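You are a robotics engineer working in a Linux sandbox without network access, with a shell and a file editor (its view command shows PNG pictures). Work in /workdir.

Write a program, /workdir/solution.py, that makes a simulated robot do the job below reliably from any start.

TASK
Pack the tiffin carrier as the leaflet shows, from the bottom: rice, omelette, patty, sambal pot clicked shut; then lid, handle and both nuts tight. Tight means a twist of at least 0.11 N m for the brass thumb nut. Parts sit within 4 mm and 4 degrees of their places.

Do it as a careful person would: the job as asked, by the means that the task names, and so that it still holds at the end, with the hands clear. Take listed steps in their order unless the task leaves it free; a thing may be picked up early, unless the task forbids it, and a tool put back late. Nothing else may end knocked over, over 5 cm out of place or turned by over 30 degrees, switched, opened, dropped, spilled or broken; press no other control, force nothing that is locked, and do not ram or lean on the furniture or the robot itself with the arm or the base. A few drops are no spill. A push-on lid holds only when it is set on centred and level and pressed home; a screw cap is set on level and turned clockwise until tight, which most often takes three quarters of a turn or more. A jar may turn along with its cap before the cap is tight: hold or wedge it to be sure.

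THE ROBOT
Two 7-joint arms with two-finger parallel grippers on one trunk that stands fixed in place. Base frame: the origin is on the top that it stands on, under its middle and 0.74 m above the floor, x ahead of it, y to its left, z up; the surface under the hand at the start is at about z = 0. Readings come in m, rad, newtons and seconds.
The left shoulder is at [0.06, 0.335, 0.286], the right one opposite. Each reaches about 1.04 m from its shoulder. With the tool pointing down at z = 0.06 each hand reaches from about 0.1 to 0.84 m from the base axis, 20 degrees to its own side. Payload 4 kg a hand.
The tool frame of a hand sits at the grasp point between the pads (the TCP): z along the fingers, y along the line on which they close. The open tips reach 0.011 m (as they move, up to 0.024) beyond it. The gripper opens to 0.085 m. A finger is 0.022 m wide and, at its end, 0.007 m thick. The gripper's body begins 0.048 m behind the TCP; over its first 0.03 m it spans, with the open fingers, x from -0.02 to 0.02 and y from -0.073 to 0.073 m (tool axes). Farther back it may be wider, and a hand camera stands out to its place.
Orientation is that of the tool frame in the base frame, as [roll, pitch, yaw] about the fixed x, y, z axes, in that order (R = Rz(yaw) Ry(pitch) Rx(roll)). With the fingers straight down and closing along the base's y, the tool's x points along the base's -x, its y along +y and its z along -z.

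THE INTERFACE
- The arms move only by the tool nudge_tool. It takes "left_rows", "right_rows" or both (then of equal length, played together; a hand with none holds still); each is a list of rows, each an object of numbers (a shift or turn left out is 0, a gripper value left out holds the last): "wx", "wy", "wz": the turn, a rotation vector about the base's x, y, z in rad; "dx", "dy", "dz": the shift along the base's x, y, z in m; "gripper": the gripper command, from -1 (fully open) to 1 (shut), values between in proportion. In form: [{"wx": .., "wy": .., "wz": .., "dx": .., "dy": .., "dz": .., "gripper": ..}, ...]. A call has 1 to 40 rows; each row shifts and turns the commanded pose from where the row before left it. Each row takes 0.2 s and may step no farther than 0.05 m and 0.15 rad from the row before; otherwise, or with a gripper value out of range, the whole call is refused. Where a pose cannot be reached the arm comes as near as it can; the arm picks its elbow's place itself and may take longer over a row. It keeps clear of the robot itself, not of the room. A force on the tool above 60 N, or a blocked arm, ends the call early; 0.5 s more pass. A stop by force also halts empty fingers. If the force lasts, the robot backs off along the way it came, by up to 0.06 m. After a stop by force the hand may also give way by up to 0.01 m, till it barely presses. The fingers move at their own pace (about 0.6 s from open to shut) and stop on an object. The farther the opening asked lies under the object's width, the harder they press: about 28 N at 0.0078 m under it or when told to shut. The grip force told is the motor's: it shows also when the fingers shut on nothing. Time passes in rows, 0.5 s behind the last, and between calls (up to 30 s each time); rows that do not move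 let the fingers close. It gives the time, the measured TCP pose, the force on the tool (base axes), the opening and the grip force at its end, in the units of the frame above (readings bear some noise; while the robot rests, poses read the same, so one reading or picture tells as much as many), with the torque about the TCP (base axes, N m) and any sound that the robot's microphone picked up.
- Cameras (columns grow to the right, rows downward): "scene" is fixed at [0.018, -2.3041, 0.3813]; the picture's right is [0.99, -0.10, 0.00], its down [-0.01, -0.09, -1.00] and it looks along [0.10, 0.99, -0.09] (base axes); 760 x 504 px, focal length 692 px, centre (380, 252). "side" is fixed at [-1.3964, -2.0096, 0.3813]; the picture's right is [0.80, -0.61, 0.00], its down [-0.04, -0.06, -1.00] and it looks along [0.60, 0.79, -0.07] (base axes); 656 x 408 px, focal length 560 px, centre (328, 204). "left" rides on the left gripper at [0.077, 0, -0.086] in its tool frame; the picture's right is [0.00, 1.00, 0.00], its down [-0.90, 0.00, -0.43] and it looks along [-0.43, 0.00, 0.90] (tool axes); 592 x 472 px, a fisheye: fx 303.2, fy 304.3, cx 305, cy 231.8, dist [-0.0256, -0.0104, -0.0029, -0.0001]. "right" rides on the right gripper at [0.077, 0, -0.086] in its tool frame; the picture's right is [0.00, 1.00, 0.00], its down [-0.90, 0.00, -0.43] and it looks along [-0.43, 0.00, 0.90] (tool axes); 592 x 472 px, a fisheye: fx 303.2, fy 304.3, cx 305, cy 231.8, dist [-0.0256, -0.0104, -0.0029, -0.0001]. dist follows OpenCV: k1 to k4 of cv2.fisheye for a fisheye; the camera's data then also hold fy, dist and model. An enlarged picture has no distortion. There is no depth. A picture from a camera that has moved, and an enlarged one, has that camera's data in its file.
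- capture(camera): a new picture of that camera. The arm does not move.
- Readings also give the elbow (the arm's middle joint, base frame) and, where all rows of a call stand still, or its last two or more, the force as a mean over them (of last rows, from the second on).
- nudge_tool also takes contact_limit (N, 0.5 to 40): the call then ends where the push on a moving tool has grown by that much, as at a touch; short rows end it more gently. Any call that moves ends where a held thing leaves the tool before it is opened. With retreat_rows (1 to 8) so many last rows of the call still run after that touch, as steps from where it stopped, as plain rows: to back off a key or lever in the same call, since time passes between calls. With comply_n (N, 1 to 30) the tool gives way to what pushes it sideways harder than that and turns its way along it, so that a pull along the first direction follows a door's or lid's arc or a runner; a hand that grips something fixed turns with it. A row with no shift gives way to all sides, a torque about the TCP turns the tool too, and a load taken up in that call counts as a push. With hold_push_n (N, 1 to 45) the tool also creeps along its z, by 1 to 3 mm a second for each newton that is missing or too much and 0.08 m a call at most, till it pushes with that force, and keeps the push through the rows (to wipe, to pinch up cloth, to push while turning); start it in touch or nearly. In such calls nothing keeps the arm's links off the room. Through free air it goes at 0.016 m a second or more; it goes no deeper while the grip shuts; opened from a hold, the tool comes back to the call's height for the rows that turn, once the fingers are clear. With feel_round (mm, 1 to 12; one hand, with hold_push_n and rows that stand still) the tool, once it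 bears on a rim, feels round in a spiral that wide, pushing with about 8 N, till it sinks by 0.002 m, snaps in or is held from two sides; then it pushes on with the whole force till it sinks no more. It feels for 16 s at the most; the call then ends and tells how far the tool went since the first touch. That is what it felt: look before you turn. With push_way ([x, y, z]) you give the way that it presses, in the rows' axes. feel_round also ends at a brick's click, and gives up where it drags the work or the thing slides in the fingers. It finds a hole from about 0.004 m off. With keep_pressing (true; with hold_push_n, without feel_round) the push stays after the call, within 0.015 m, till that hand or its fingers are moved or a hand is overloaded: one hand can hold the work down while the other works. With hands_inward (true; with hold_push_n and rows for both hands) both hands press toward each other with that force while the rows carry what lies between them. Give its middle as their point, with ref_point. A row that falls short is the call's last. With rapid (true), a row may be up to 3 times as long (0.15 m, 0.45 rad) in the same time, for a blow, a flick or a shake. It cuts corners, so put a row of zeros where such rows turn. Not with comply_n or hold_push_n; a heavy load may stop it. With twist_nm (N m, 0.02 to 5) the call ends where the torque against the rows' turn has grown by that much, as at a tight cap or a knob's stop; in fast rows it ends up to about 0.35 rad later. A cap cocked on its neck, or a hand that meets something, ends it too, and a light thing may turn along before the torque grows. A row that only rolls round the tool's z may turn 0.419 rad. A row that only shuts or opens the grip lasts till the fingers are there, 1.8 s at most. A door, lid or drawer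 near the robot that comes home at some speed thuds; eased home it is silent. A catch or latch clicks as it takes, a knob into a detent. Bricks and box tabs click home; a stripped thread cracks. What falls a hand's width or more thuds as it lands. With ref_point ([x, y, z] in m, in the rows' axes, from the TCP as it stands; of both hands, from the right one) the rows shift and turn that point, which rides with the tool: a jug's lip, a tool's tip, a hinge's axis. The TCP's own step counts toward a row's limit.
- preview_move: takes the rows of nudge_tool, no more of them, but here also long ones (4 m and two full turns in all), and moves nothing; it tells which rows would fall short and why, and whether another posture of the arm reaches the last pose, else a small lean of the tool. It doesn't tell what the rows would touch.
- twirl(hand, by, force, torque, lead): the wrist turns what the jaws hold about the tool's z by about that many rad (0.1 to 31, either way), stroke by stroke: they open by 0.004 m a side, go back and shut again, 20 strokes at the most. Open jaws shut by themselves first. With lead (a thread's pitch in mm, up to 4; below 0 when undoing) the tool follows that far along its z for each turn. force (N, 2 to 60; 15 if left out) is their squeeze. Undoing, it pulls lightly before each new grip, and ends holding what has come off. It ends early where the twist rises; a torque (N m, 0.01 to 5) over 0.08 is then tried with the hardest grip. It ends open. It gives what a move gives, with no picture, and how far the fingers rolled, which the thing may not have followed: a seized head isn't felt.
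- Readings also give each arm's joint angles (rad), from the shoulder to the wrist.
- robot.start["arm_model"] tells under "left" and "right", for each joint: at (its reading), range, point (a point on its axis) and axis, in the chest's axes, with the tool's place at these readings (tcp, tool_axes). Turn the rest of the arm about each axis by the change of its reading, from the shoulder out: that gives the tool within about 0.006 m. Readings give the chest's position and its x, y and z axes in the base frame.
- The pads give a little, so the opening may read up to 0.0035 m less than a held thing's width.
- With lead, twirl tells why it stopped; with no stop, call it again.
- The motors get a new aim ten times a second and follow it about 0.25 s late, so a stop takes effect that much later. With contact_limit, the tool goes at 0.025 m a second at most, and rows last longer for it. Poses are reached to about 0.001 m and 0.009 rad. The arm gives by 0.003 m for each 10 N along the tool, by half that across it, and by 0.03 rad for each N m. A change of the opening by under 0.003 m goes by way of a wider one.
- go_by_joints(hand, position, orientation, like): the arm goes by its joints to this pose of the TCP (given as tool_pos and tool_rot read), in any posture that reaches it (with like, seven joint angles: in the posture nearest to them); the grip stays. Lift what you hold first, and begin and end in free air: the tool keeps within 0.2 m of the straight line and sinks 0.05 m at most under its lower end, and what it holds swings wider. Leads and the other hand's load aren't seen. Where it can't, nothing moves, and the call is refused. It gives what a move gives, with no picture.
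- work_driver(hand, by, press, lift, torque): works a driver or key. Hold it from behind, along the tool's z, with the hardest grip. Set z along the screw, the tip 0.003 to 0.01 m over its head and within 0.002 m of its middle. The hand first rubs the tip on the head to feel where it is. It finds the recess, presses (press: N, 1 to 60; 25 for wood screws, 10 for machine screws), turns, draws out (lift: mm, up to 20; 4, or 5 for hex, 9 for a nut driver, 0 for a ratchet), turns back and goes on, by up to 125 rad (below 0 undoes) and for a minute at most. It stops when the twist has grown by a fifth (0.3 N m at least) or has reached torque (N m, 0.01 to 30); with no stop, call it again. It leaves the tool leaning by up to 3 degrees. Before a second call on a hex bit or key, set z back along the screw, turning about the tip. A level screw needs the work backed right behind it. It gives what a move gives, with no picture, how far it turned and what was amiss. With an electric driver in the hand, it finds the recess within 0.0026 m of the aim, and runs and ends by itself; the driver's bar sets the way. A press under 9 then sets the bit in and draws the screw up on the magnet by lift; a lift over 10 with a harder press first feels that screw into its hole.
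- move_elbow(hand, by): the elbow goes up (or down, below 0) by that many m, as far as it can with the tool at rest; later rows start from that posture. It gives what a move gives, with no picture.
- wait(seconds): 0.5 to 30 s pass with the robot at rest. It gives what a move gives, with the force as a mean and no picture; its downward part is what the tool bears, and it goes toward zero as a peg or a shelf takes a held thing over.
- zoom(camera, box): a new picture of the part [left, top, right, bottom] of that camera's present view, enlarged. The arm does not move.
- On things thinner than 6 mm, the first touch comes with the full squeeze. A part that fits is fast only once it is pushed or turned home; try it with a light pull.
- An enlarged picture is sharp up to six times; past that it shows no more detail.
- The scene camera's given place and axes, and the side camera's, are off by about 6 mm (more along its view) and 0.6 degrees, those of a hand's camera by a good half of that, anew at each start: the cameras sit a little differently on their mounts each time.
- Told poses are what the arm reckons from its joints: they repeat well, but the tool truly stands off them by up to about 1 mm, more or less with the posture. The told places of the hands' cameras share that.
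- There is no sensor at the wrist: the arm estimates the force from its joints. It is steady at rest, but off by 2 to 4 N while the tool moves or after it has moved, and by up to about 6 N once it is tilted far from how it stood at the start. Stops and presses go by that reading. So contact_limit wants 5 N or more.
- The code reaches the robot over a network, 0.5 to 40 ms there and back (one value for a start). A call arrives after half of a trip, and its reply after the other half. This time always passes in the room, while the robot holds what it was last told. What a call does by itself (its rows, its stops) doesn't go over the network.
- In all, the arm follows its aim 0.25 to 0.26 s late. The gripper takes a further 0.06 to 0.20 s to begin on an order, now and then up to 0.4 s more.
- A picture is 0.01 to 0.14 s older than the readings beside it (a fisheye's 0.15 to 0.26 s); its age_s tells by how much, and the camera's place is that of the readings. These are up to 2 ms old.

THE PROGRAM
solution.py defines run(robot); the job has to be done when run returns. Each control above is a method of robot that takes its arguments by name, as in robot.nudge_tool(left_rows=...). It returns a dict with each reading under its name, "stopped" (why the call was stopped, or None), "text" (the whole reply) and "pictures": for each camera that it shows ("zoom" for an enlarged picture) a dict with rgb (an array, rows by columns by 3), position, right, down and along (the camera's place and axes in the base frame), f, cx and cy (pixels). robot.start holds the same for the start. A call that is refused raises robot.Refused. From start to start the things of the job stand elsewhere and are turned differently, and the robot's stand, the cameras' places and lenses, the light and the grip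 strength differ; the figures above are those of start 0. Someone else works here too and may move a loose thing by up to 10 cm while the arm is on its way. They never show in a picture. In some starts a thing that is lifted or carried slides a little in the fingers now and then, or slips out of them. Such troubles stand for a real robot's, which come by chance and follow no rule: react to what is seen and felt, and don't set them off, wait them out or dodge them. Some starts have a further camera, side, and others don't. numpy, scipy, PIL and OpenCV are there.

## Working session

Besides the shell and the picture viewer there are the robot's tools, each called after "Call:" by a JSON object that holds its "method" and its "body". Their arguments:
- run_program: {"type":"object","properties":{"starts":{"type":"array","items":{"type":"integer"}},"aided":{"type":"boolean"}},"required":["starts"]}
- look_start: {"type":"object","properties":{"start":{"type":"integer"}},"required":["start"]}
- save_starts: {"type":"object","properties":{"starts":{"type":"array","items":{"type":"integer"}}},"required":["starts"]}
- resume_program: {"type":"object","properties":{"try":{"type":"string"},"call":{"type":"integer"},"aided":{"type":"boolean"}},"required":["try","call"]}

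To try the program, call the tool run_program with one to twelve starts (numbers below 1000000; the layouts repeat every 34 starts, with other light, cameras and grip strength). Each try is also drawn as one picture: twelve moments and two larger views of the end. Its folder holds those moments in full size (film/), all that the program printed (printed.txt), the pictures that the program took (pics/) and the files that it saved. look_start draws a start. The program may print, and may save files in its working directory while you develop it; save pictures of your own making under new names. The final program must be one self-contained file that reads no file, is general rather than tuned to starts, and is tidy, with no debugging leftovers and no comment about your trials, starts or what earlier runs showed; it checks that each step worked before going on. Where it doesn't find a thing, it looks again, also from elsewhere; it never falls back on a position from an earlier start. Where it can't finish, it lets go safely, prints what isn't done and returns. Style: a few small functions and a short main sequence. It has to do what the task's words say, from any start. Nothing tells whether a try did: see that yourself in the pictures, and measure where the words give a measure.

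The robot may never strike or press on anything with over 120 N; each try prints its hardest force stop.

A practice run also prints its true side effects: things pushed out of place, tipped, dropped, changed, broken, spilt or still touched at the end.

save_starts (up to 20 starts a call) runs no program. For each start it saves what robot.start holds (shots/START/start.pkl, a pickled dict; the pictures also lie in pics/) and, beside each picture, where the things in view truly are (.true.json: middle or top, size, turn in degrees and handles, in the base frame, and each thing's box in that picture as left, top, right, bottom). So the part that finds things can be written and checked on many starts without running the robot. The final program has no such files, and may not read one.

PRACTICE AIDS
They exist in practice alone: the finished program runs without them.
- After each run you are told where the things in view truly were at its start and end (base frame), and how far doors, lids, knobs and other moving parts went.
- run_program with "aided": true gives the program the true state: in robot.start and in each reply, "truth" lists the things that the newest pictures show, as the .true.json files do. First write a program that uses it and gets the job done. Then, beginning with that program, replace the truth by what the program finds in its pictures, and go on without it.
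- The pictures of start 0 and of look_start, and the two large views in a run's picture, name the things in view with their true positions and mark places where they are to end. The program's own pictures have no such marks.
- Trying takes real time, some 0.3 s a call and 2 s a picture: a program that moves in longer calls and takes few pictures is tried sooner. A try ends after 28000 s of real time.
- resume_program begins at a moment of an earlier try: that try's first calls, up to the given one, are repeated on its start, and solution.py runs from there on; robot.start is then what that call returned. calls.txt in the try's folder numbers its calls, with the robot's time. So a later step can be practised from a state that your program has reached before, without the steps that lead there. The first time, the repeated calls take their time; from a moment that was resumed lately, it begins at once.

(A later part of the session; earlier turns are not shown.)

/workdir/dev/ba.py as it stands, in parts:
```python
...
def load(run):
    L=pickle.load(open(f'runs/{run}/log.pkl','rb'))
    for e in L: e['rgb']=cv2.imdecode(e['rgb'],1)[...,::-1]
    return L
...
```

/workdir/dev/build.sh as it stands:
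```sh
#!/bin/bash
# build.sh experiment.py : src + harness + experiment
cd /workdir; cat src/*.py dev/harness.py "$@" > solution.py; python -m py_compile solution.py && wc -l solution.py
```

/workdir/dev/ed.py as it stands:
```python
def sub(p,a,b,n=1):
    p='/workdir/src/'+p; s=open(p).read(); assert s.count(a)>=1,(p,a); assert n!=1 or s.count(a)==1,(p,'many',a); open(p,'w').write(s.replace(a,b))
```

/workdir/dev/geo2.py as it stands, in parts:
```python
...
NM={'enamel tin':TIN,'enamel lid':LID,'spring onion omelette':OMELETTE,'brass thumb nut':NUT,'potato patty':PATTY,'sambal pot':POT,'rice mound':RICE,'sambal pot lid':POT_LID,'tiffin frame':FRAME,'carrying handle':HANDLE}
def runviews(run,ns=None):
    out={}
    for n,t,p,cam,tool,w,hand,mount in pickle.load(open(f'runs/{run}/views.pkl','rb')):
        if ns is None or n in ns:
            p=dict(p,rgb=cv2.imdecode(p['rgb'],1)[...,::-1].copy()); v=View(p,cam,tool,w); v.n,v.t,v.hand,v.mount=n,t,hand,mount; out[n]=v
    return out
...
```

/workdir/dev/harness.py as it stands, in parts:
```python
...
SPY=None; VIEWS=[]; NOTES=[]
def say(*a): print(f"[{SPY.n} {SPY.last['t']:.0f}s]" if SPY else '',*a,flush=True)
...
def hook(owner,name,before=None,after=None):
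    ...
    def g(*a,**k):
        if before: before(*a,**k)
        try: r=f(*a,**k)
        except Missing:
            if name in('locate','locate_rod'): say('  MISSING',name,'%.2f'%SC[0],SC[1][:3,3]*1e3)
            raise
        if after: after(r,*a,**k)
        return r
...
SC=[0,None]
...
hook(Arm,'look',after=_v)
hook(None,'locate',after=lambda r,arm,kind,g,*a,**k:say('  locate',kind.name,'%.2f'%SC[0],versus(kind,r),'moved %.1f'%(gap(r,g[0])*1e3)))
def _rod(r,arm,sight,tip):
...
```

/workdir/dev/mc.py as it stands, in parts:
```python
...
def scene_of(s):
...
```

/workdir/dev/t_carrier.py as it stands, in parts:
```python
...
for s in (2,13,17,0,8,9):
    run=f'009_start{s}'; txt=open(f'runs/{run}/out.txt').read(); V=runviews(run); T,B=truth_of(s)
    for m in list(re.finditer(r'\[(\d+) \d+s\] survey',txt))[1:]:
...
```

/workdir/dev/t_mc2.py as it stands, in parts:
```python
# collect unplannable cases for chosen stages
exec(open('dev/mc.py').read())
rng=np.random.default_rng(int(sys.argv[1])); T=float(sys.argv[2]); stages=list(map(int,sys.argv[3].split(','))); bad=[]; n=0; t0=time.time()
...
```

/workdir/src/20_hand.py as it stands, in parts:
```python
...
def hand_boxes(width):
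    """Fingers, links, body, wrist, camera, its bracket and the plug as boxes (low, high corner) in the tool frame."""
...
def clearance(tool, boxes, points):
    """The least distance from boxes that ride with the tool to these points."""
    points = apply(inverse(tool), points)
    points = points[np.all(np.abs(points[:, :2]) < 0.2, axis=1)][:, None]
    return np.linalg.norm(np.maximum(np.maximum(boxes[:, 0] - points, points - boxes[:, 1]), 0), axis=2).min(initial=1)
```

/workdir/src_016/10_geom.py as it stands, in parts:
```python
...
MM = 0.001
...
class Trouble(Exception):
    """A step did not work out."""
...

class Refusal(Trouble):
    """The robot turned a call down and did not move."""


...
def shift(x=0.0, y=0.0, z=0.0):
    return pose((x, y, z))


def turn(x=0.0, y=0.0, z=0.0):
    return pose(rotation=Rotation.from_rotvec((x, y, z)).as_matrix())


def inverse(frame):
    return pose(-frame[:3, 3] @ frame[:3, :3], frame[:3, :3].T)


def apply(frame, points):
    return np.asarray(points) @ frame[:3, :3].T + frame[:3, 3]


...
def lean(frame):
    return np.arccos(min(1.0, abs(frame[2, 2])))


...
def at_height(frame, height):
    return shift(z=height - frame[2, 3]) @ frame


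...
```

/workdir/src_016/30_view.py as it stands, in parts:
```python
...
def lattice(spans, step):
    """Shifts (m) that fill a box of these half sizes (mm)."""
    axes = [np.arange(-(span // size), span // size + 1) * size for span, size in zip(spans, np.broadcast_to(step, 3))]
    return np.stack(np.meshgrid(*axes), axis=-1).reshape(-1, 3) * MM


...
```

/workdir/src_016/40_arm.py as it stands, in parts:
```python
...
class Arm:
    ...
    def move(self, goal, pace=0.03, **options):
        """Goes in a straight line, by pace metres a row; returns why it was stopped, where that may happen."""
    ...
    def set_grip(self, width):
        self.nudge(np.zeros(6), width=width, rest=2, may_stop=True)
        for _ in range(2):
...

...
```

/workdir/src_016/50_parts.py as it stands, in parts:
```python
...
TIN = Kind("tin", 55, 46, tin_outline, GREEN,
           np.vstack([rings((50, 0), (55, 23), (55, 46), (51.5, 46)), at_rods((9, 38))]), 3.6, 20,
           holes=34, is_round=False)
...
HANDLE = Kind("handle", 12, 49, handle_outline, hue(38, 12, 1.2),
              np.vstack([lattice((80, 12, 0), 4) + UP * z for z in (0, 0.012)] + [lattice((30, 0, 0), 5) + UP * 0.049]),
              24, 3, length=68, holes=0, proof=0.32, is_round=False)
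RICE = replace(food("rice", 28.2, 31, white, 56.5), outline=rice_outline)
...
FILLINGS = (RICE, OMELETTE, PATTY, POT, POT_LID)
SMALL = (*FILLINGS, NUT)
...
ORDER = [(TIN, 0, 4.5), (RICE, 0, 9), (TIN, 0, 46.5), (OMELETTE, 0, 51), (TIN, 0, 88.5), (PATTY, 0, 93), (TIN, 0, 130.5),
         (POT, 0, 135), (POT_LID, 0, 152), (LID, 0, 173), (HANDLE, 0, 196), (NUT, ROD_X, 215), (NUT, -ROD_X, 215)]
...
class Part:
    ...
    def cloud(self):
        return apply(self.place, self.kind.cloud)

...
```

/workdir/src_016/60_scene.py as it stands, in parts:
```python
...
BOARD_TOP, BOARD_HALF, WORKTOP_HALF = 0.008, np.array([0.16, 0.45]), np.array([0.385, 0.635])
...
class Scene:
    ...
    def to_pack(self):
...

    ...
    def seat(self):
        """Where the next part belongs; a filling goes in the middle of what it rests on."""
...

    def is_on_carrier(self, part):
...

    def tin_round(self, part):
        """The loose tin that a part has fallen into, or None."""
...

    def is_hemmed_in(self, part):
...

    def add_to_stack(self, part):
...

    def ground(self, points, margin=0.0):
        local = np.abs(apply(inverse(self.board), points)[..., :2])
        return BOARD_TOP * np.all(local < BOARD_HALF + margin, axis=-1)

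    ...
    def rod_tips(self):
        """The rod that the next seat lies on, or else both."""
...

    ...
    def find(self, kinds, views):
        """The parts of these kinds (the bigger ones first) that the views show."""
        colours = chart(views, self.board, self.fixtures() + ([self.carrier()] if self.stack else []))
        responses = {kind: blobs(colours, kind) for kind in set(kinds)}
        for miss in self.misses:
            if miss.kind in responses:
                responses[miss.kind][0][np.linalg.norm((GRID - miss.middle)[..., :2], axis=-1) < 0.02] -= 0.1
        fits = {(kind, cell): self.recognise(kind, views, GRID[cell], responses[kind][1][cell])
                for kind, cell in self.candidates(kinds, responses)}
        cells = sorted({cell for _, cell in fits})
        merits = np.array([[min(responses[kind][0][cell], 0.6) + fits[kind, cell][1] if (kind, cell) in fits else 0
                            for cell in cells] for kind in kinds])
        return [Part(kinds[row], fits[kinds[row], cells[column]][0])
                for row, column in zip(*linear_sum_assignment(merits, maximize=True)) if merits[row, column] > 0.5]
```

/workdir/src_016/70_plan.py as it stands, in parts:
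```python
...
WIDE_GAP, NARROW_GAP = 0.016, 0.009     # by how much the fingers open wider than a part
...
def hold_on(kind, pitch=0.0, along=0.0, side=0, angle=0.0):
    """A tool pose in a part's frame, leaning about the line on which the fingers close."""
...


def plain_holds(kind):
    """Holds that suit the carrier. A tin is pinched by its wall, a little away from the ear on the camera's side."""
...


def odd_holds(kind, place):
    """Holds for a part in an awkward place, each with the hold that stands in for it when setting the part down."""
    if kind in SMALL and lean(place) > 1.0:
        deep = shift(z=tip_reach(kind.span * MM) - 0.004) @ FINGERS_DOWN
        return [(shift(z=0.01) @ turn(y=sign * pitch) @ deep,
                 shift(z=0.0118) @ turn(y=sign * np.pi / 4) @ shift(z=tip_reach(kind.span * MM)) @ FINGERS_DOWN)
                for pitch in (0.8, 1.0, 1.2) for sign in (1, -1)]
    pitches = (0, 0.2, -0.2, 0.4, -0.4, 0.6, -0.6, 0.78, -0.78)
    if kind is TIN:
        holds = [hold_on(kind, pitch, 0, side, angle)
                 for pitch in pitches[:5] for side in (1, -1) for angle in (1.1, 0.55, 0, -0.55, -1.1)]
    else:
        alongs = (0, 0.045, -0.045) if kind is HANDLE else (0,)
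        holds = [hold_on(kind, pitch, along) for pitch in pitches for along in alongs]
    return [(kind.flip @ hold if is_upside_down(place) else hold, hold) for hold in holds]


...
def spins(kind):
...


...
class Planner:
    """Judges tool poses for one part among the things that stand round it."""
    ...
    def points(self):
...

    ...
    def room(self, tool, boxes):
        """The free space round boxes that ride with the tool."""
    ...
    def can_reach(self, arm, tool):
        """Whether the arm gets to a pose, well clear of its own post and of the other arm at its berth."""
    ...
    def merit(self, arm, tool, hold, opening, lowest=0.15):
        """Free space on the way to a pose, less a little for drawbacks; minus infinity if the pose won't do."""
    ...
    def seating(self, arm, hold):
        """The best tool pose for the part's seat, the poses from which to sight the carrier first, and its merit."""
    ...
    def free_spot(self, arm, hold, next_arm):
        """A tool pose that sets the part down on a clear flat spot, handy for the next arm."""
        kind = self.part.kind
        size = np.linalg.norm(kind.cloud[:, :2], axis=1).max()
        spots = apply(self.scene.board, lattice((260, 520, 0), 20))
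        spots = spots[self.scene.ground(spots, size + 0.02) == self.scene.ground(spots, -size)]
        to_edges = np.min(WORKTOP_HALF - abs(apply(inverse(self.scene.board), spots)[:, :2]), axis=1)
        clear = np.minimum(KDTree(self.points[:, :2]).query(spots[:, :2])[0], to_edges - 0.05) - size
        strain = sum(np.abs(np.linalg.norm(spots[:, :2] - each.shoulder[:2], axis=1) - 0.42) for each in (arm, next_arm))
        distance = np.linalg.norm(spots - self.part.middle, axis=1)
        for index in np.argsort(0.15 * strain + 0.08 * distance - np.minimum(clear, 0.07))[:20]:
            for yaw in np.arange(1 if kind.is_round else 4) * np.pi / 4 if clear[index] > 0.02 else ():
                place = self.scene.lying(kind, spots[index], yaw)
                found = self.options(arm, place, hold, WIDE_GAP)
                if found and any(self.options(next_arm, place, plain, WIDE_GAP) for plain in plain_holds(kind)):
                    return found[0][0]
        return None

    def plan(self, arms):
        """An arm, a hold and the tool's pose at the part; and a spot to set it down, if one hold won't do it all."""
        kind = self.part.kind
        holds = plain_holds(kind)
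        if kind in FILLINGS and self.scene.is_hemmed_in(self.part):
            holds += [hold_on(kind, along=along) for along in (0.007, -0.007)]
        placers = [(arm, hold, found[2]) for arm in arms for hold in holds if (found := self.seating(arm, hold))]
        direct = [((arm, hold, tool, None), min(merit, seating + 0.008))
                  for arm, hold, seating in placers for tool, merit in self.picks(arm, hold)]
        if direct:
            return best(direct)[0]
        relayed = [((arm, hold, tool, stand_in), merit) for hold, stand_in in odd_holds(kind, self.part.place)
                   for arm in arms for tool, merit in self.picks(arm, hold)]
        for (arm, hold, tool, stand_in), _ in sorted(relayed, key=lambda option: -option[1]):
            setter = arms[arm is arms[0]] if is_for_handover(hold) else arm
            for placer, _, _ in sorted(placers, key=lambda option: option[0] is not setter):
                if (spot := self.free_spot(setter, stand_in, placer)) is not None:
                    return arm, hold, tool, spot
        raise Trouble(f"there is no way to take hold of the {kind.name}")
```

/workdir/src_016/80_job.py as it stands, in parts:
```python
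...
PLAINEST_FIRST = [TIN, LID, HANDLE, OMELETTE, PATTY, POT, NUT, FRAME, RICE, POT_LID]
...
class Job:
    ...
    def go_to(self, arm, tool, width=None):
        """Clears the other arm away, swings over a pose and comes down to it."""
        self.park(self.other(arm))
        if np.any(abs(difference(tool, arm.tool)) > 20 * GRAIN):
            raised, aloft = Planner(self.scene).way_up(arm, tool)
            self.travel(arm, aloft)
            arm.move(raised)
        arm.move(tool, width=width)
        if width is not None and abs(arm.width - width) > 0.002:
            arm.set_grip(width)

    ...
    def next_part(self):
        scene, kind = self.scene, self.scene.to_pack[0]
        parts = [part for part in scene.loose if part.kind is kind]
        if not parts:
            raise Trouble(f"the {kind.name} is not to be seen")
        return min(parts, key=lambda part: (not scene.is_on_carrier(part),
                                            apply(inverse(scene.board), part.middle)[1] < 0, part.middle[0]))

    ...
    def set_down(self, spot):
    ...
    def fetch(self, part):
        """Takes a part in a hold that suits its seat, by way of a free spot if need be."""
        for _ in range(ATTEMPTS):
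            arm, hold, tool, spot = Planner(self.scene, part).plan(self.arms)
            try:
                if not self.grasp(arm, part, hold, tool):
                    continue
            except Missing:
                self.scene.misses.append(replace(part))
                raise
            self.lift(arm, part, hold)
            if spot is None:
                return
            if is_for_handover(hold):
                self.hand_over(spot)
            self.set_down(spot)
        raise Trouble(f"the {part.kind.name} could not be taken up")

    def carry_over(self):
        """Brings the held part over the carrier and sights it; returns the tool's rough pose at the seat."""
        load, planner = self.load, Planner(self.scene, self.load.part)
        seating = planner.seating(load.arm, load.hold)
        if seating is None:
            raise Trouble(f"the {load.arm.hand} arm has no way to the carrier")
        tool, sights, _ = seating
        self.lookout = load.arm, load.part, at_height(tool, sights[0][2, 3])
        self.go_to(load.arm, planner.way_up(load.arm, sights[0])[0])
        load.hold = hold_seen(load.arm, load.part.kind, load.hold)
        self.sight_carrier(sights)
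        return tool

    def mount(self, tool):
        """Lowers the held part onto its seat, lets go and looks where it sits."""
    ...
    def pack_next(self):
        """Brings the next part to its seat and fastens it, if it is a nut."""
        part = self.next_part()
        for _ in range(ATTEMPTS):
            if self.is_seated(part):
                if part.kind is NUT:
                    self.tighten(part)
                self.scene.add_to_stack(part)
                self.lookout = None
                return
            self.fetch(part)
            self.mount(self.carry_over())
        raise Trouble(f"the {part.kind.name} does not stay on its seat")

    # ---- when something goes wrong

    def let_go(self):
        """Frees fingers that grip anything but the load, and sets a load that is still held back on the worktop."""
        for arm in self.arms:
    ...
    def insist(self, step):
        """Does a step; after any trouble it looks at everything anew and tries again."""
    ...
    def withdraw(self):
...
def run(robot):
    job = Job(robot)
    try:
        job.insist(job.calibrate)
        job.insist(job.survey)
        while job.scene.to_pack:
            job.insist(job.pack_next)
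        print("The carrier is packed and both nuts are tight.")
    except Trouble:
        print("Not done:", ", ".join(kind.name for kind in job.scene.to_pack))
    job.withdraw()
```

```bash
cd /workdir && cat runs/016_start25/printed.txt | cut -c1-600 | head; cat dev/stats.py; python dev/stats.py 016 013 2>&1 | cut -c1-200
```

```text
real 4078 s, robot 1741 s, calls 929, cpu 282, seated 8 ['dropped on purpose', 'stopped in row 3 (left hand): the held thing left t', 'the fingers have no proper hold on the rice', 'the fingers have no proper hold on the rice']
import sys,glob,re,numpy as np,collections
np.set_printoptions(precision=1,suppress=True,linewidth=200)
num=lambda s:np.array([float(x) for x in s.split()])
D=collections.defaultdict(lambda:collections.defaultdict(list))
for r in sorted(sum([glob.glob(f'runs/{a}*') for a in sys.argv[1:]],[])):
    T=open(r+'/out.txt').read().split('\n'); kind=None; hold=None; low=None
    for l in T:
        m=re.match(r'\[(\d+) (\d+)s\]\s+(.*)',l)
        if not m: continue
        s=m[3]
        if s.startswith('PACK'): kind=s[5:]; hold=None
        if s.startswith('set down'): hold=None
        if s.startswith('hold'):
            g=re.search(r'hold (\S+) .* at \[(.*?)\].*err \[(.*?)\] foot (\S+)',s)
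            if g: hold=(float(g[1]),num(g[3]),num(g[2])[2]-float(g[4]))
        if s.startswith('lower') and hold:
            g=re.search(r'lower (\S+) F .* off \[(.*?)\]',s); d=D[kind]; d['hscore'].append(hold[0]); d['herr'].append(np.linalg.norm(hold[1])); d['hz'].append(hold[2]); d['dz'].append(float(g[1])); d['off'].append(np.linalg.norm(num(g[2]))); low=1
        elif s.startswith('locate') and low:
            g=re.search(r'(\S+) at \[(.*?)\].*err \[(.*?)\] foot (\S+)',s); low=None
            if g: d=D[kind]; d['lscore'].append(float(g[1])); d['lerr'].append(np.linalg.norm(num(g[3]))); d['lz'].append(num(g[2])[2]-float(g[4]))
for k,d in D.items():
    print(k,len(d['herr']),' '.join('%s %s'%(n,'/'.join('%.2f'%x if 'score' in n else '%.1f'%x for x in np.percentile(v,[0,50,100]))) for n,v in d.items()))
tin 51 hscore 0.47/0.68/0.77 herr 0.1/0.6/1.5 hz -1.7/-0.2/1.0 dz -2.6/-0.2/20.1 off 0.1/0.6/1.1 lscore 0.62/0.78/0.88 lerr 0.2/0.6/1.4 lz -1.1/-0.6/0.9
patty 7 hscore 0.73/0.81/0.85 herr 0.2/0.7/1.1 hz -0.8/-0.2/0.2 dz 1.1/1.7/1.9 off 0.2/0.3/0.5 lscore 0.84/0.88/0.91 lerr 0.1/0.5/0.9 lz 0.0/0.1/0.3
sambal pot 8 hscore 0.83/0.91/0.93 herr 0.1/0.4/1.3 hz -0.8/0.2/0.8 dz -1.1/-0.1/5.0 off 0.0/0.3/0.7 lscore 0.46/0.89/0.92 lerr 0.3/0.7/1.7 lz -0.9/-0.2/2.9
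pot lid 6 hscore 0.92/0.95/0.97 herr 0.2/0.6/0.9 hz -0.1/0.2/0.4 dz 0.1/0.6/1.3 off 0.3/0.5/0.7 lscore 0.94/0.97/0.99 lerr 0.4/0.7/1.0 lz 0.0/0.4/0.5
lid 13 hscore 0.75/0.79/0.84 herr 0.1/0.5/1.3 hz -1.3/-0.2/0.6 dz -1.5/-0.7/7.4 off 0.2/0.6/1.5 lscore 0.81/0.87/0.92 lerr 0.2/0.5/1.1 lz -1.2/-0.6/-0.3
handle 6 hscore 0.58/0.71/0.76 herr 0.2/0.7/1.2 hz -0.7/-0.3/2.0 dz -1.6/-0.9/0.5 off 0.2/0.5/0.7 lscore 0.50/0.57/0.63 lerr 0.6/0.9/1.4 lz -0.4/-0.1/-0.0
nut 12 hscore 0.58/0.80/0.84 herr 0.3/1.0/1.3 hz -2.2/-1.0/0.3 dz -2.2/-0.9/-0.4 off 0.1/0.2/0.7 lscore 0.70/0.72/0.78 lerr 0.1/0.7/1.0 lz -0.2/0.2/0.8
rice 8 hscore 0.73/0.83/0.89 herr 0.3/1.3/3.0 hz -2.4/-1.1/-0.1 dz 0.9/1.6/2.9 off 0.2/0.4/1.4 lscore 0.66/0.70/0.83 lerr 0.4/0.6/1.0 lz -0.2/-0.0/0.0
omelette 8 hscore 0.79/0.93/0.97 herr 0.1/0.4/1.3 hz -1.1/0.1/4.4 dz 0.8/1.4/2.0 off 0.1/0.4/0.6 lscore 0.88/0.93/0.98 lerr 0.1/0.6/1.5 lz -0.4/-0.1/-0.0
```

```bash
cd /workdir && cat > /tmp/s.py <<'E'
import glob,re,collections,numpy as np,pickle
D=collections.defaultdict(list)
for r in sorted(glob.glob('runs/01[236]*')):
    T=open(r+'/out.txt').read().split('\n'); prev=''
    for l in T:
        m=re.match(r'\[(\d+) \d+s\]\s+locate (.*) (\d\.\d\d) at',l)
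        if m and ' plan ' in prev: D[m[2]].append((float(m[3]),r[5:],int(m[1])))
        m=re.match(r'\[(\d+) \d+s\]\s+MISSING (\S+) (\d\.\d\d)',l)
        if m and ' plan ' in prev: D['miss '+prev.split('plan ')[1].split(' l')[0].split(' r')[0]].append((float(m[3]),r[5:],int(m[1])))
        prev=l
for k,v in sorted(D.items()):
    v.sort(); print(k,len(v),'median %.2f'%np.median([a[0] for a in v]),(v[:5] if not k.startswith('miss') else v[-4:]))
E
python /tmp/s.py
```

```text
handle 35 median 0.59 [(0.43, '016_start25', 779), (0.45, '013_start56', 599), (0.48, '013_start57', 502), (0.48, '016_start16', 817), (0.49, '012_start17', 613)]
lid 45 median 0.82 [(0.72, '012_start3', 479), (0.73, '012_start5', 673), (0.73, '013_start44', 464), (0.73, '016_start25', 706), (0.74, '016_start25', 744)]
miss pot 2 median 0.47 [(0.29, '016_start25', 659), (0.65, '013_start54', 623)]
miss rice 7 median 0.28 [(0.28, '016_start1', 213), (0.32, '013_start41', 349), (0.34, '016_start32', 184), (0.4, '013_start41', 464)]
miss tin 9 median 0.19 [(0.25, '013_start59', 53), (0.3, '016_start11', 226), (0.33, '016_start32', 539), (0.36, '013_start56', 29)]
nut 82 median 0.69 [(0.41, '016_start6', 879), (0.48, '016_start32', 1138), (0.49, '016_start32', 1172), (0.49, '016_start32', 1203), (0.5, '016_start11', 1066)]
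omelette 61 median 0.86 [(0.36, '016_start8', 259), (0.38, '016_start4', 367), (0.41, '016_start21', 173), (0.41, '016_start4', 370), (0.41, '016_start6', 295)]
patty 54 median 0.84 [(0.35, '016_start6', 452), (0.4, '016_start11', 731), (0.42, '016_start11', 691), (0.42, '016_start25', 464), (0.42, '016_start6', 495)]
pot lid 55 median 0.82 [(0.32, '016_start19', 642), (0.33, '016_start11', 891), (0.37, '016_start6', 673), (0.39, '016_start14', 527), (0.41, '012_start28', 499)]
rice 93 median 0.60 [(0.37, '016_start6', 75), (0.38, '016_start21', 71), (0.38, '016_start32', 69), (0.39, '016_start27', 67), (0.41, '016_start1', 90)]
sambal pot 41 median 0.72 [(0.35, '016_start32', 836), (0.36, '016_start21', 433), (0.4, '016_start14', 491), (0.4, '016_start21', 452), (0.4, '016_start6', 606)]
tin 164 median 0.83 [(0.4, '016_start32', 579), (0.46, '016_start25', 504), (0.52, '016_start16', 63), (0.59, '012_start13', 242), (0.64, '016_start16', 413)]
```

```bash
cd /workdir && cat > dev/t_resurvey.py <<'E'
# replays the mid-run surveys of an aided run and compares the part in turn with the truth
exec(open('dev/mc.py').read())
import re
old=linear_sum_assignment; M=[None]
def linear_sum_assignment(m,maximize): M[0]=m; return old(m,maximize=True)
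for run in sys.argv[1:]:
    s=int(run.split('start')[1]); T=open(f'runs/{run}/out.txt').read().split('\n'); V=runviews(run); stage=0; done=set()
    for i,l in enumerate(T):
        if ' seated ' in l: stage+=1
        if l.startswith('Not done'): break
        m=re.match(r'\[(\d+) \d+s\] survey \d+ board \[(.*?)\] frame \[(.*?)\]',l)
        if not m or not stage or ORDER[stage][0] not in SMALL: continue
        n=int(m[1]); views=[V[k] for k in sorted(V) if k<=n and 'dist' in V[k].picture][-4:]
        b,f=(np.array(m[j].split(),float) for j in (2,3)); sc,_=scene_of(s)
        if sc is None: break
        sc.board=shift(*b[:2]*MM)@turn(z=np.radians(b[2])); sc.frame.place=shift(*f[:2]*MM,.008)@turn(z=np.radians(f[2]))
        sc.stack=[Part(k,shift(x*MM,0,z*MM)) for k,x,z in ORDER[:stage]]; kinds=sorted(sc.to_pack,key=PLAINEST_FIRST.index); k=sc.to_pack[0]
        sc.loose=sc.find(kinds,views); tt=[t for v in views for t in v.t if NM.get(t['name']) is k]
        for p in [p for p in sc.loose if p.kind is k] if tt else []:
            t=min(tt,key=lambda t:np.linalg.norm(t['centre']-p.middle)); e=np.linalg.norm((t['centre']-p.middle)[:2])*1e3
            print(run[4:],n,k.name,'err %.0f'%e,'tilt',t['tilt'],'true on carrier' if np.linalg.norm((t['centre']-sc.frame.middle)[:2])<.075 else '','in tin' if sc.tin_round(p) else '',np.sort(M[0][kinds.index(k)])[::-1][:3],flush=True)
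E
(timeout 570 python dev/t_resurvey.py 016_start{1,4,6,8,11,14} > /tmp/r1.txt & timeout 570 python dev/t_resurvey.py 016_start{16,19,21,25,27,32} > /tmp/r2.txt; wait); cat /tmp/r1.txt /tmp/r2.txt
```

```text
start1 166 rice err 236 tilt 101 true on carrier in tin [0.97 0.96 0.87]
start1 186 rice err 243 tilt 101 true on carrier in tin [0.95 0.92 0.82]
start1 206 rice err 249 tilt 101 true on carrier in tin [0.95 0.85 0.84]
start1 245 rice err 246 tilt 101 true on carrier in tin [1.02 0.95 0.9 ]
start4 129 rice err 1 tilt 0   [1.32 1.13 0.99]
start4 170 rice err 2 tilt 0   [1.43 1.04 1.  ]
start4 225 rice err 2 tilt 0   [1.5  1.07 0.98]
start4 282 rice err 1 tilt 0   [1.49 1.04 0.96]
start4 422 omelette err 1 tilt 0   [1.44 0.   0.  ]
start6 137 rice err 154 tilt 101  in tin [1.08 0.93 0.92]
start6 156 rice err 156 tilt 101  in tin [1.02 0.9  0.85]
start6 175 rice err 156 tilt 101  in tin [1.06 0.84 0.83]
start6 194 rice err 156 tilt 101  in tin [1.02 0.85 0.81]
start8 141 rice err 1 tilt 0   [1.48 1.02 0.76]
start11 109 rice err 244 tilt 0 true on carrier in tin [0.98 0.94 0.82]
start11 128 rice err 244 tilt 0 true on carrier in tin [0.98 0.94 0.88]
start11 147 rice err 249 tilt 0 true on carrier in tin [0.99 0.94 0.88]
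start11 166 rice err 240 tilt 0 true on carrier in tin [0.97 0.93 0.85]
start14 111 rice err 1 tilt 0   [1.4  1.16 0.77]
start14 345 patty err 2 tilt 0   [1.34 0.   0.  ]
start14 401 patty err 1 tilt 0   [1.39 0.   0.  ]
start14 561 pot lid err 2 tilt 0   [1.39 0.69 0.  ]
start19 165 rice err 1 tilt 0   [1.42 1.02 0.82]
start19 366 omelette err 1 tilt 0   [1.48 0.   0.  ]
start19 390 omelette err 1 tilt 0   [1.43 0.   0.  ]
start19 520 patty err 1 tilt 0   [1.35 0.   0.  ]
start19 691 pot lid err 0 tilt 20   [1.37 0.63 0.  ]
start19 883 nut err 3 tilt 180   [1.33 1.32]
start19 883 nut err 1 tilt 0   [1.33 1.32]
start19 948 nut err 1 tilt 0   [1.38 1.27]
start19 948 nut err 3 tilt 180   [1.38 1.27]
start21 225 omelette err 1 tilt 0   [1.26 0.   0.  ]
start21 348 patty err 1 tilt 0   [1.33 0.   0.  ]
start21 483 sambal pot err 1 tilt 0   [1.29 0.   0.  ]
start21 510 sambal pot err 1 tilt 0   [1.27 0.   0.  ]
start21 597 pot lid err 367 tilt 91 true on carrier  [0.8 0.7 0. ]
start21 621 pot lid err 640 tilt 91 true on carrier  [0.69 0.67 0.  ]
start21 640 pot lid err 598 tilt 91 true on carrier  [0.65 0.63 0.  ]
start21 659 pot lid err 637 tilt 91 true on carrier  [0.71 0.69 0.  ]
start25 172 rice err 1 tilt 0   [1.21 1.04 0.8 ]
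start25 213 rice err 1 tilt 0   [1.2  0.94 0.82]
start25 256 rice err 2 tilt 0   [1.23 0.96 0.8 ]
start25 301 rice err 201 tilt 180 true on carrier in tin [0.98 0.8  0.74]
start27 243 omelette err 1 tilt 0   [1.42 0.   0.  ]
start32 140 rice err 241 tilt 0 true on carrier in tin [0.91 0.8  0.8 ]
start32 159 rice err 207 tilt 0 true on carrier in tin [0.95 0.88 0.79]
start32 178 rice err 310 tilt 0 true on carrier  [0.93 0.8  0.65]
start32 217 rice err 243 tilt 0 true on carrier in tin [0.95 0.94 0.88]
```

```bash
cd /workdir && python - <<'E'
exec(open('dev/ed.py').read())
sub('10_geom.py','''class Refusal(Trouble):''','''class OutOfReach(Missing):
    """No hand can take hold of a part where it seems to be."""


class Refusal(Trouble):''')
sub('60_scene.py','''< 0.02] -= 0.1''','''< 0.02] -= 0.15''')
sub('60_scene.py','''    def ground(self, points''','''    def take_from_stack(self):
        top = self.stack.pop()
        self.loose.append(Part(top.kind, self.frame.place @ top.place))
        return self.loose[-1]

    def ground(self, points''')
sub('70_plan.py','''    else:
        alongs = (0, 0.045, -0.045) if kind is HANDLE else (0,)
        holds = [hold_on(kind, pitch, along) for pitch in pitches for along in alongs]
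''','''    elif kind is HANDLE:
        holds = [hold_on(kind, pitch, along) for pitch in pitches for along in (0, 0.04, -0.04, 0.062, -0.062)]
    else:
        holds = [hold_on(kind, pitch) for pitch in pitches]
        holds += [hold_on(kind, along=along) for along in (0.005, -0.005, 0.01, -0.01) if kind in FILLINGS]
''')
sub('70_plan.py','''        holds = plain_holds(kind)
        if kind in FILLINGS and self.scene.is_hemmed_in(self.part):
            holds += [hold_on(kind, along=along) for along in (0.007, -0.007)]
        placers = [(arm, hold, found[2]) for arm in arms for hold in holds if (found := self.seating(arm, hold))]
''','''        placers = [(arm, hold, found[2]) for arm in arms for hold in plain_holds(kind) if (found := self.seating(arm, hold))]
''')
sub('70_plan.py','''raise Trouble(f"there is no way to take hold''','''raise OutOfReach(f"there is no way to take hold''')
sub('80_job.py','''            arm.move(raised)
        arm.move(tool, width=width)''','''            arm.move(raised, 0.012)
        arm.move(tool, 0.012, width=width)''')
sub('80_job.py','''            arm, hold, tool, spot = Planner(self.scene, part).plan(self.arms)
            try:
''','''            try:
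                arm, hold, tool, spot = Planner(self.scene, part).plan(self.arms)
''')
sub('80_job.py','''        return min(parts, key=lambda part: (not scene.is_on_carrier(part),
''','''        occupied = [scene.tin_round(part) for part in scene.loose]
        return min(parts, key=lambda part: (not scene.is_on_carrier(part), part in occupied,
''')
sub('80_job.py','''    def carry_over(self):''','''    def unpack(self, filling):
        """Moves the uppermost tin to the worktop, for the sake of a filling that lies out of reach in it."""
        tin, self.lookout = self.scene.take_from_stack(), None
        inside = inverse(tin.place) @ filling.place
        self.fetch(tin)
        arm, hold = self.load.arm, self.load.hold
        arm.move(at_height(arm.tool, self.scene.rod_tips()[0][2] + hold[2, 3]), 0.008)
        spot = Planner(self.scene, tin).free_spot(arm, hold, arm)
        if spot is None:
            raise Trouble("there is no free spot for the tin")
        self.set_down(spot)
        filling.place = tin.place @ inside

    def carry_over(self):''')
sub('80_job.py','''            self.fetch(part)
            self.mount(self.carry_over())
''','''            try:
                self.fetch(part)
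            except OutOfReach:
                if self.lookout and part.kind in FILLINGS[:-1] and self.scene.is_on_carrier(part):
                    return self.unpack(part)
                raise
            self.mount(self.carry_over())
''')
sub('80_job.py','''        while job.scene.to_pack:
            job.insist(job.pack_next)
        print("The carrier is packed and both nuts are tight.")
    except Trouble:
        print("Not done:", ", ".join(kind.name for kind in job.scene.to_pack))
    job.withdraw()''','''        for _ in range(2 * len(ORDER)):
            if job.scene.to_pack:
                job.insist(job.pack_next)
    except Trouble as trouble:
        print(f"Giving up: {trouble}")
    job.withdraw()
    rest = ", ".join(kind.name for kind in job.scene.to_pack)
    print(f"Not done: {rest}" if rest else "The carrier is packed and both nuts are tight.")''')
s=open('dev/harness.py').read()
s=s.replace("hook(None,'locate',after=lambda r,arm,kind,g,*a,**k:say('  locate',kind.name,'%.2f'%SC[0],","hook(None,'locate',after=lambda r,arm,kind,g,*a,**k:say('  locate',kind.name,'%.2f'%[n[3] for n in NOTES[-3:] if n[2] is r][0],")
s=s.replace("say('  MISSING',name,'%.2f'%SC[0],","say('  MISSING',name,['%.2f'%n[3] for n in NOTES[-3:] if n[0]==SPY.n],")
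open('dev/harness.py','w').write(s)
E
cat > dev/t_in3.py <<'E'
exec(open('dev/mc.py').read())
for s in map(int,sys.argv[1:]):
  for stage in (1,3):
    out=''
    for a in range(0,360,45):
        sc,arms=scene_of(s)
        for k,x,z in ORDER[:stage+1]:
            p=[p for p in sc.loose if p.kind is k][0]
            if len(sc.stack)==stage: break
            sc.loose.remove(p); sc.stack.append(Part(k,shift(x*MM,0,z*MM)))
        p.place=sc.seat@turn(z=np.radians(a+7))@shift(.021)
        tin=sc.take_from_stack(); inside=inverse(tin.place)@p.place
        try:
            arm,hold,tool,spot=Planner(sc,tin).plan(arms); out+='T' if spot is None else 't'
            spot=Planner(sc,tin).free_spot(arm,hold,arm); tin.place=spot@inverse(hold); p.place=tin.place@inside
            o=[q for q in sc.loose if q.kind is TIN and q is not tin][0]; o.place=sc.seat; sc.add_to_stack(o)
            q=Planner(sc,p).plan(arms); out+='d ' if q[3] is None else 'r%.0f/%.0f '%(np.degrees(lean(q[2])),1e3*Planner(sc,p).merit(q[0],q[2],q[1],NARROW_GAP))
        except Trouble: out+='. '
    print(s,k.name,out,flush=True)
E
(python dev/t_in3.py 32 11 & python dev/t_in3.py 0 4; wait)
```

```text
32 rice Tr0/1 Tr0/3 Tr0/2 Tr0/2 Tr0/1 Tr0/3 Tr0/2 Tr0/2 
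32 omelette Tr0/1 Tr0/4 Tr0/2 Tr0/3 Tr0/1 Tr0/3 Tr0/2 Tr0/2 
11 rice Tr0/1 Tr0/1 Tr0/1 Tr0/2 Tr0/1 Tr0/0 Tr0/1 Tr0/2 
11 omelette Tr0/1 Tr0/3 Tr0/2 Tr0/2 Tr0/1 Tr0/4 Tr0/2 Tr0/3 Traceback (most recent call last):
  File "/workdir/dev/t_in3.py", line 15, in <module>
    spot=Planner(sc,tin).free_spot(arm,hold,arm); tin.place=spot@inverse(hold); p.place=tin.place@inside
                                                            ~~~~^~~~~~~~~~~~~~
ValueError: matmul: Input operand 0 does not have enough dimensions (has 0, gufunc core with signature (n?,k),(k,m?)->(n?,m?) requires 1)
```

```bash
cd /workdir && cat > /tmp/t.py <<'E'
exec(open('dev/mc.py').read())
res=[]
for s in range(34):
    sc,arms=scene_of(s)
    if sc is None or sum(p.kind is TIN for p in sc.loose)<4: continue
    p=[p for p in sc.loose if p.kind is TIN][0]; sc.loose.remove(p); sc.stack.append(Part(TIN,shift(0,0,.0045)))
    tin=sc.take_from_stack(); pl=Planner(sc,tin); arm,hold,tool,spot=pl.plan(arms)
    size=.075; spots = apply(sc.board, lattice((260, 520, 0), 20)); spots = spots[sc.ground(spots, size + 0.02) == sc.ground(spots, -size)]
    to_edges = np.min(WORKTOP_HALF - abs(apply(inverse(sc.board), spots)[:, :2]), axis=1)
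    clear = np.minimum(KDTree(pl.points[:, :2]).query(spots[:, :2])[0], to_edges - 0.05) - size
    print(s,arm.hand,pl.free_spot(arm,hold,arm) is not None,'max clear %.0f'%(clear.max()*1e3),(clear>.02).sum(),(clear>.008).sum(),flush=True)
E
python /tmp/t.py
```

```text
0 left True max clear 36 9 22
1 left True max clear 44 37 58
2 right True max clear 38 7 22
3 right True max clear 55 23 40
4 left True max clear 46 17 40
5 left True max clear 32 10 24
6 left True max clear 30 5 13
7 right True max clear 33 8 16
8 left True max clear 30 5 16
9 right True max clear 49 21 43
10 right True max clear 36 13 26
11 right True max clear 66 19 27
12 left True max clear 44 14 22
13 left False max clear 15 0 4
14 left False max clear 18 0 6
15 right True max clear 33 9 25
17 left True max clear 48 28 46
18 left True max clear 40 17 36
19 left True max clear 30 11 22
20 right True max clear 32 2 5
21 left True max clear 30 4 11
22 left True max clear 35 9 20
23 right True max clear 51 13 28
24 right True max clear 45 14 27
25 left True max clear 40 24 50
26 left True max clear 31 6 10
27 left True max clear 52 24 36
28 right True max clear 48 18 27
29 left False max clear 34 18 50
30 left True max clear 30 4 6
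31 left False max clear 31 2 10
32 left True max clear 36 12 22
33 right True max clear 64 27 35
```

```bash
cd /workdir && python - <<'E'
exec(open('dev/ed.py').read())
sub('70_plan.py','''        size = np.linalg.norm(kind.cloud[:, :2], axis=1).max()
''','''        size, foot = np.linalg.norm(kind.cloud[:, :2], axis=1).max(), (kind.radius + kind.length) * MM
''')
sub('70_plan.py','''self.scene.ground(spots, size + 0.02) == self.scene.ground(spots, -size)]''','''self.scene.ground(spots, foot + 0.02) == self.scene.ground(spots, -foot)]''')
sub('70_plan.py','''np.minimum(clear, 0.07))[:20]:''','''np.minimum(clear, 0.07))[:40]:''')
sub('70_plan.py','''if clear[index] > 0.02 else ()''','''if clear[index] > 0.01 else ()''')
E
python /tmp/t.py | grep False; python dev/t_in3.py 0 4
```

```text
0 rice Tr0/2 Tr0/3 Tr0/0 Tr0/0 Tr0/-0 Tr0/3 Tr0/1 Tr0/-0 
0 omelette Tr0/2 Tr0/3 Tr0/1 Tr0/0 Tr0/2 Tr0/3 Tr0/1 Tr0/0 
4 rice Tr0/-1 T. T. T. T. T. T. T. 
4 omelette Tr0/-0 Tr0/1 Tr0/1 Tr0/2 Tr0/2 Tr0/1 Tr0/1 Tr0/2 
```

```bash
cd /workdir && cat > /tmp/t.py <<'E'
exec(open('dev/mc.py').read())
sc,arms=scene_of(4)
p=[p for p in sc.loose if p.kind is TIN][0]; sc.loose.remove(p); sc.stack.append(Part(TIN,shift(0,0,.0045)))
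p=[p for p in sc.loose if p.kind is RICE][0]; p.place=sc.seat@turn(z=np.radians(97))@shift(.021)
tin=sc.take_from_stack(); inside=inverse(tin.place)@p.place
arm,hold,tool,spot=Planner(sc,tin).plan(arms); spot=Planner(sc,tin).free_spot(arm,hold,arm); tin.place=spot@inverse(hold); p.place=tin.place@inside
print(tin.middle,p.middle,sc.frame.middle,sc.board[:2,3])
o=[q for q in sc.loose if q.kind is TIN and q is not tin][0]; o.place=sc.seat; sc.add_to_stack(o)
pl=Planner(sc,p)
for al in (.01,-.01):
  for a in arms:
    h=hold_on(RICE,along=al); print(a.hand,[(i*10,'%.1f'%(1e3*pl.room(p.place@sp@h,hand_boxes(.0655))),pl.can_reach(a,p.place@sp@h)) for i,sp in enumerate(spins(RICE)) if clearance(p.place@sp@h,hand_boxes(.0655),tin.cloud)>.001])
E
python /tmp/t.py
```

```text
[0.3  0.37 0.03] [0.28 0.38 0.03] [0.25 0.04 0.12] [0.34 0.01]
left [(180, '2.7', False)]
right [(180, '2.7', False)]
left [(0, '2.7', False)]
right [(0, '2.7', False)]
```

```bash
cd /workdir && cat > dev/ex14.py <<'E'
ATTEMPTS=5
DROPPED=set(); RNG=None
def _drop(job,tool):
    load=job.load; k=load.part.kind; stage=len(job.scene.stack)
    if stage in DROPPED or not k.is_soft: return
    DROPPED.add(stage); arm=load.arm
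    a=RNG.uniform(0,7); r=RNG.uniform(.012,.022)
    arm.move(shift(r*np.cos(a),r*np.sin(a))@arm.tool)
    arm.set_grip(arm.width+.012)
    say('DROP',k.name,'u 1',arm.tool[:3,3]*1e3)
    raise Trouble('dropped on purpose')
hook(Job,'mount',before=_drop)
hook(Job,'unpack',before=lambda s,f:say('UNPACK'))
def main(robot):
    global RNG
    RNG=np.random.default_rng(int(abs(robot.start['left_tool_pos'][0])*1e6+robot.start['pictures']['left']['rgb'].sum())%2**31)
    job=Job(robot); job.insist(job.calibrate); job.insist(job.survey); sc=job.scene
    for _ in range(12):
        if len(sc.stack)>=4: break
        try: job.insist(job.pack_next)
        except Trouble: print('Not done:',sc.to_pack[0].name); break
    job.withdraw()
E
dev/build.sh dev/ex14.py
```

```text
1710 solution.py
```

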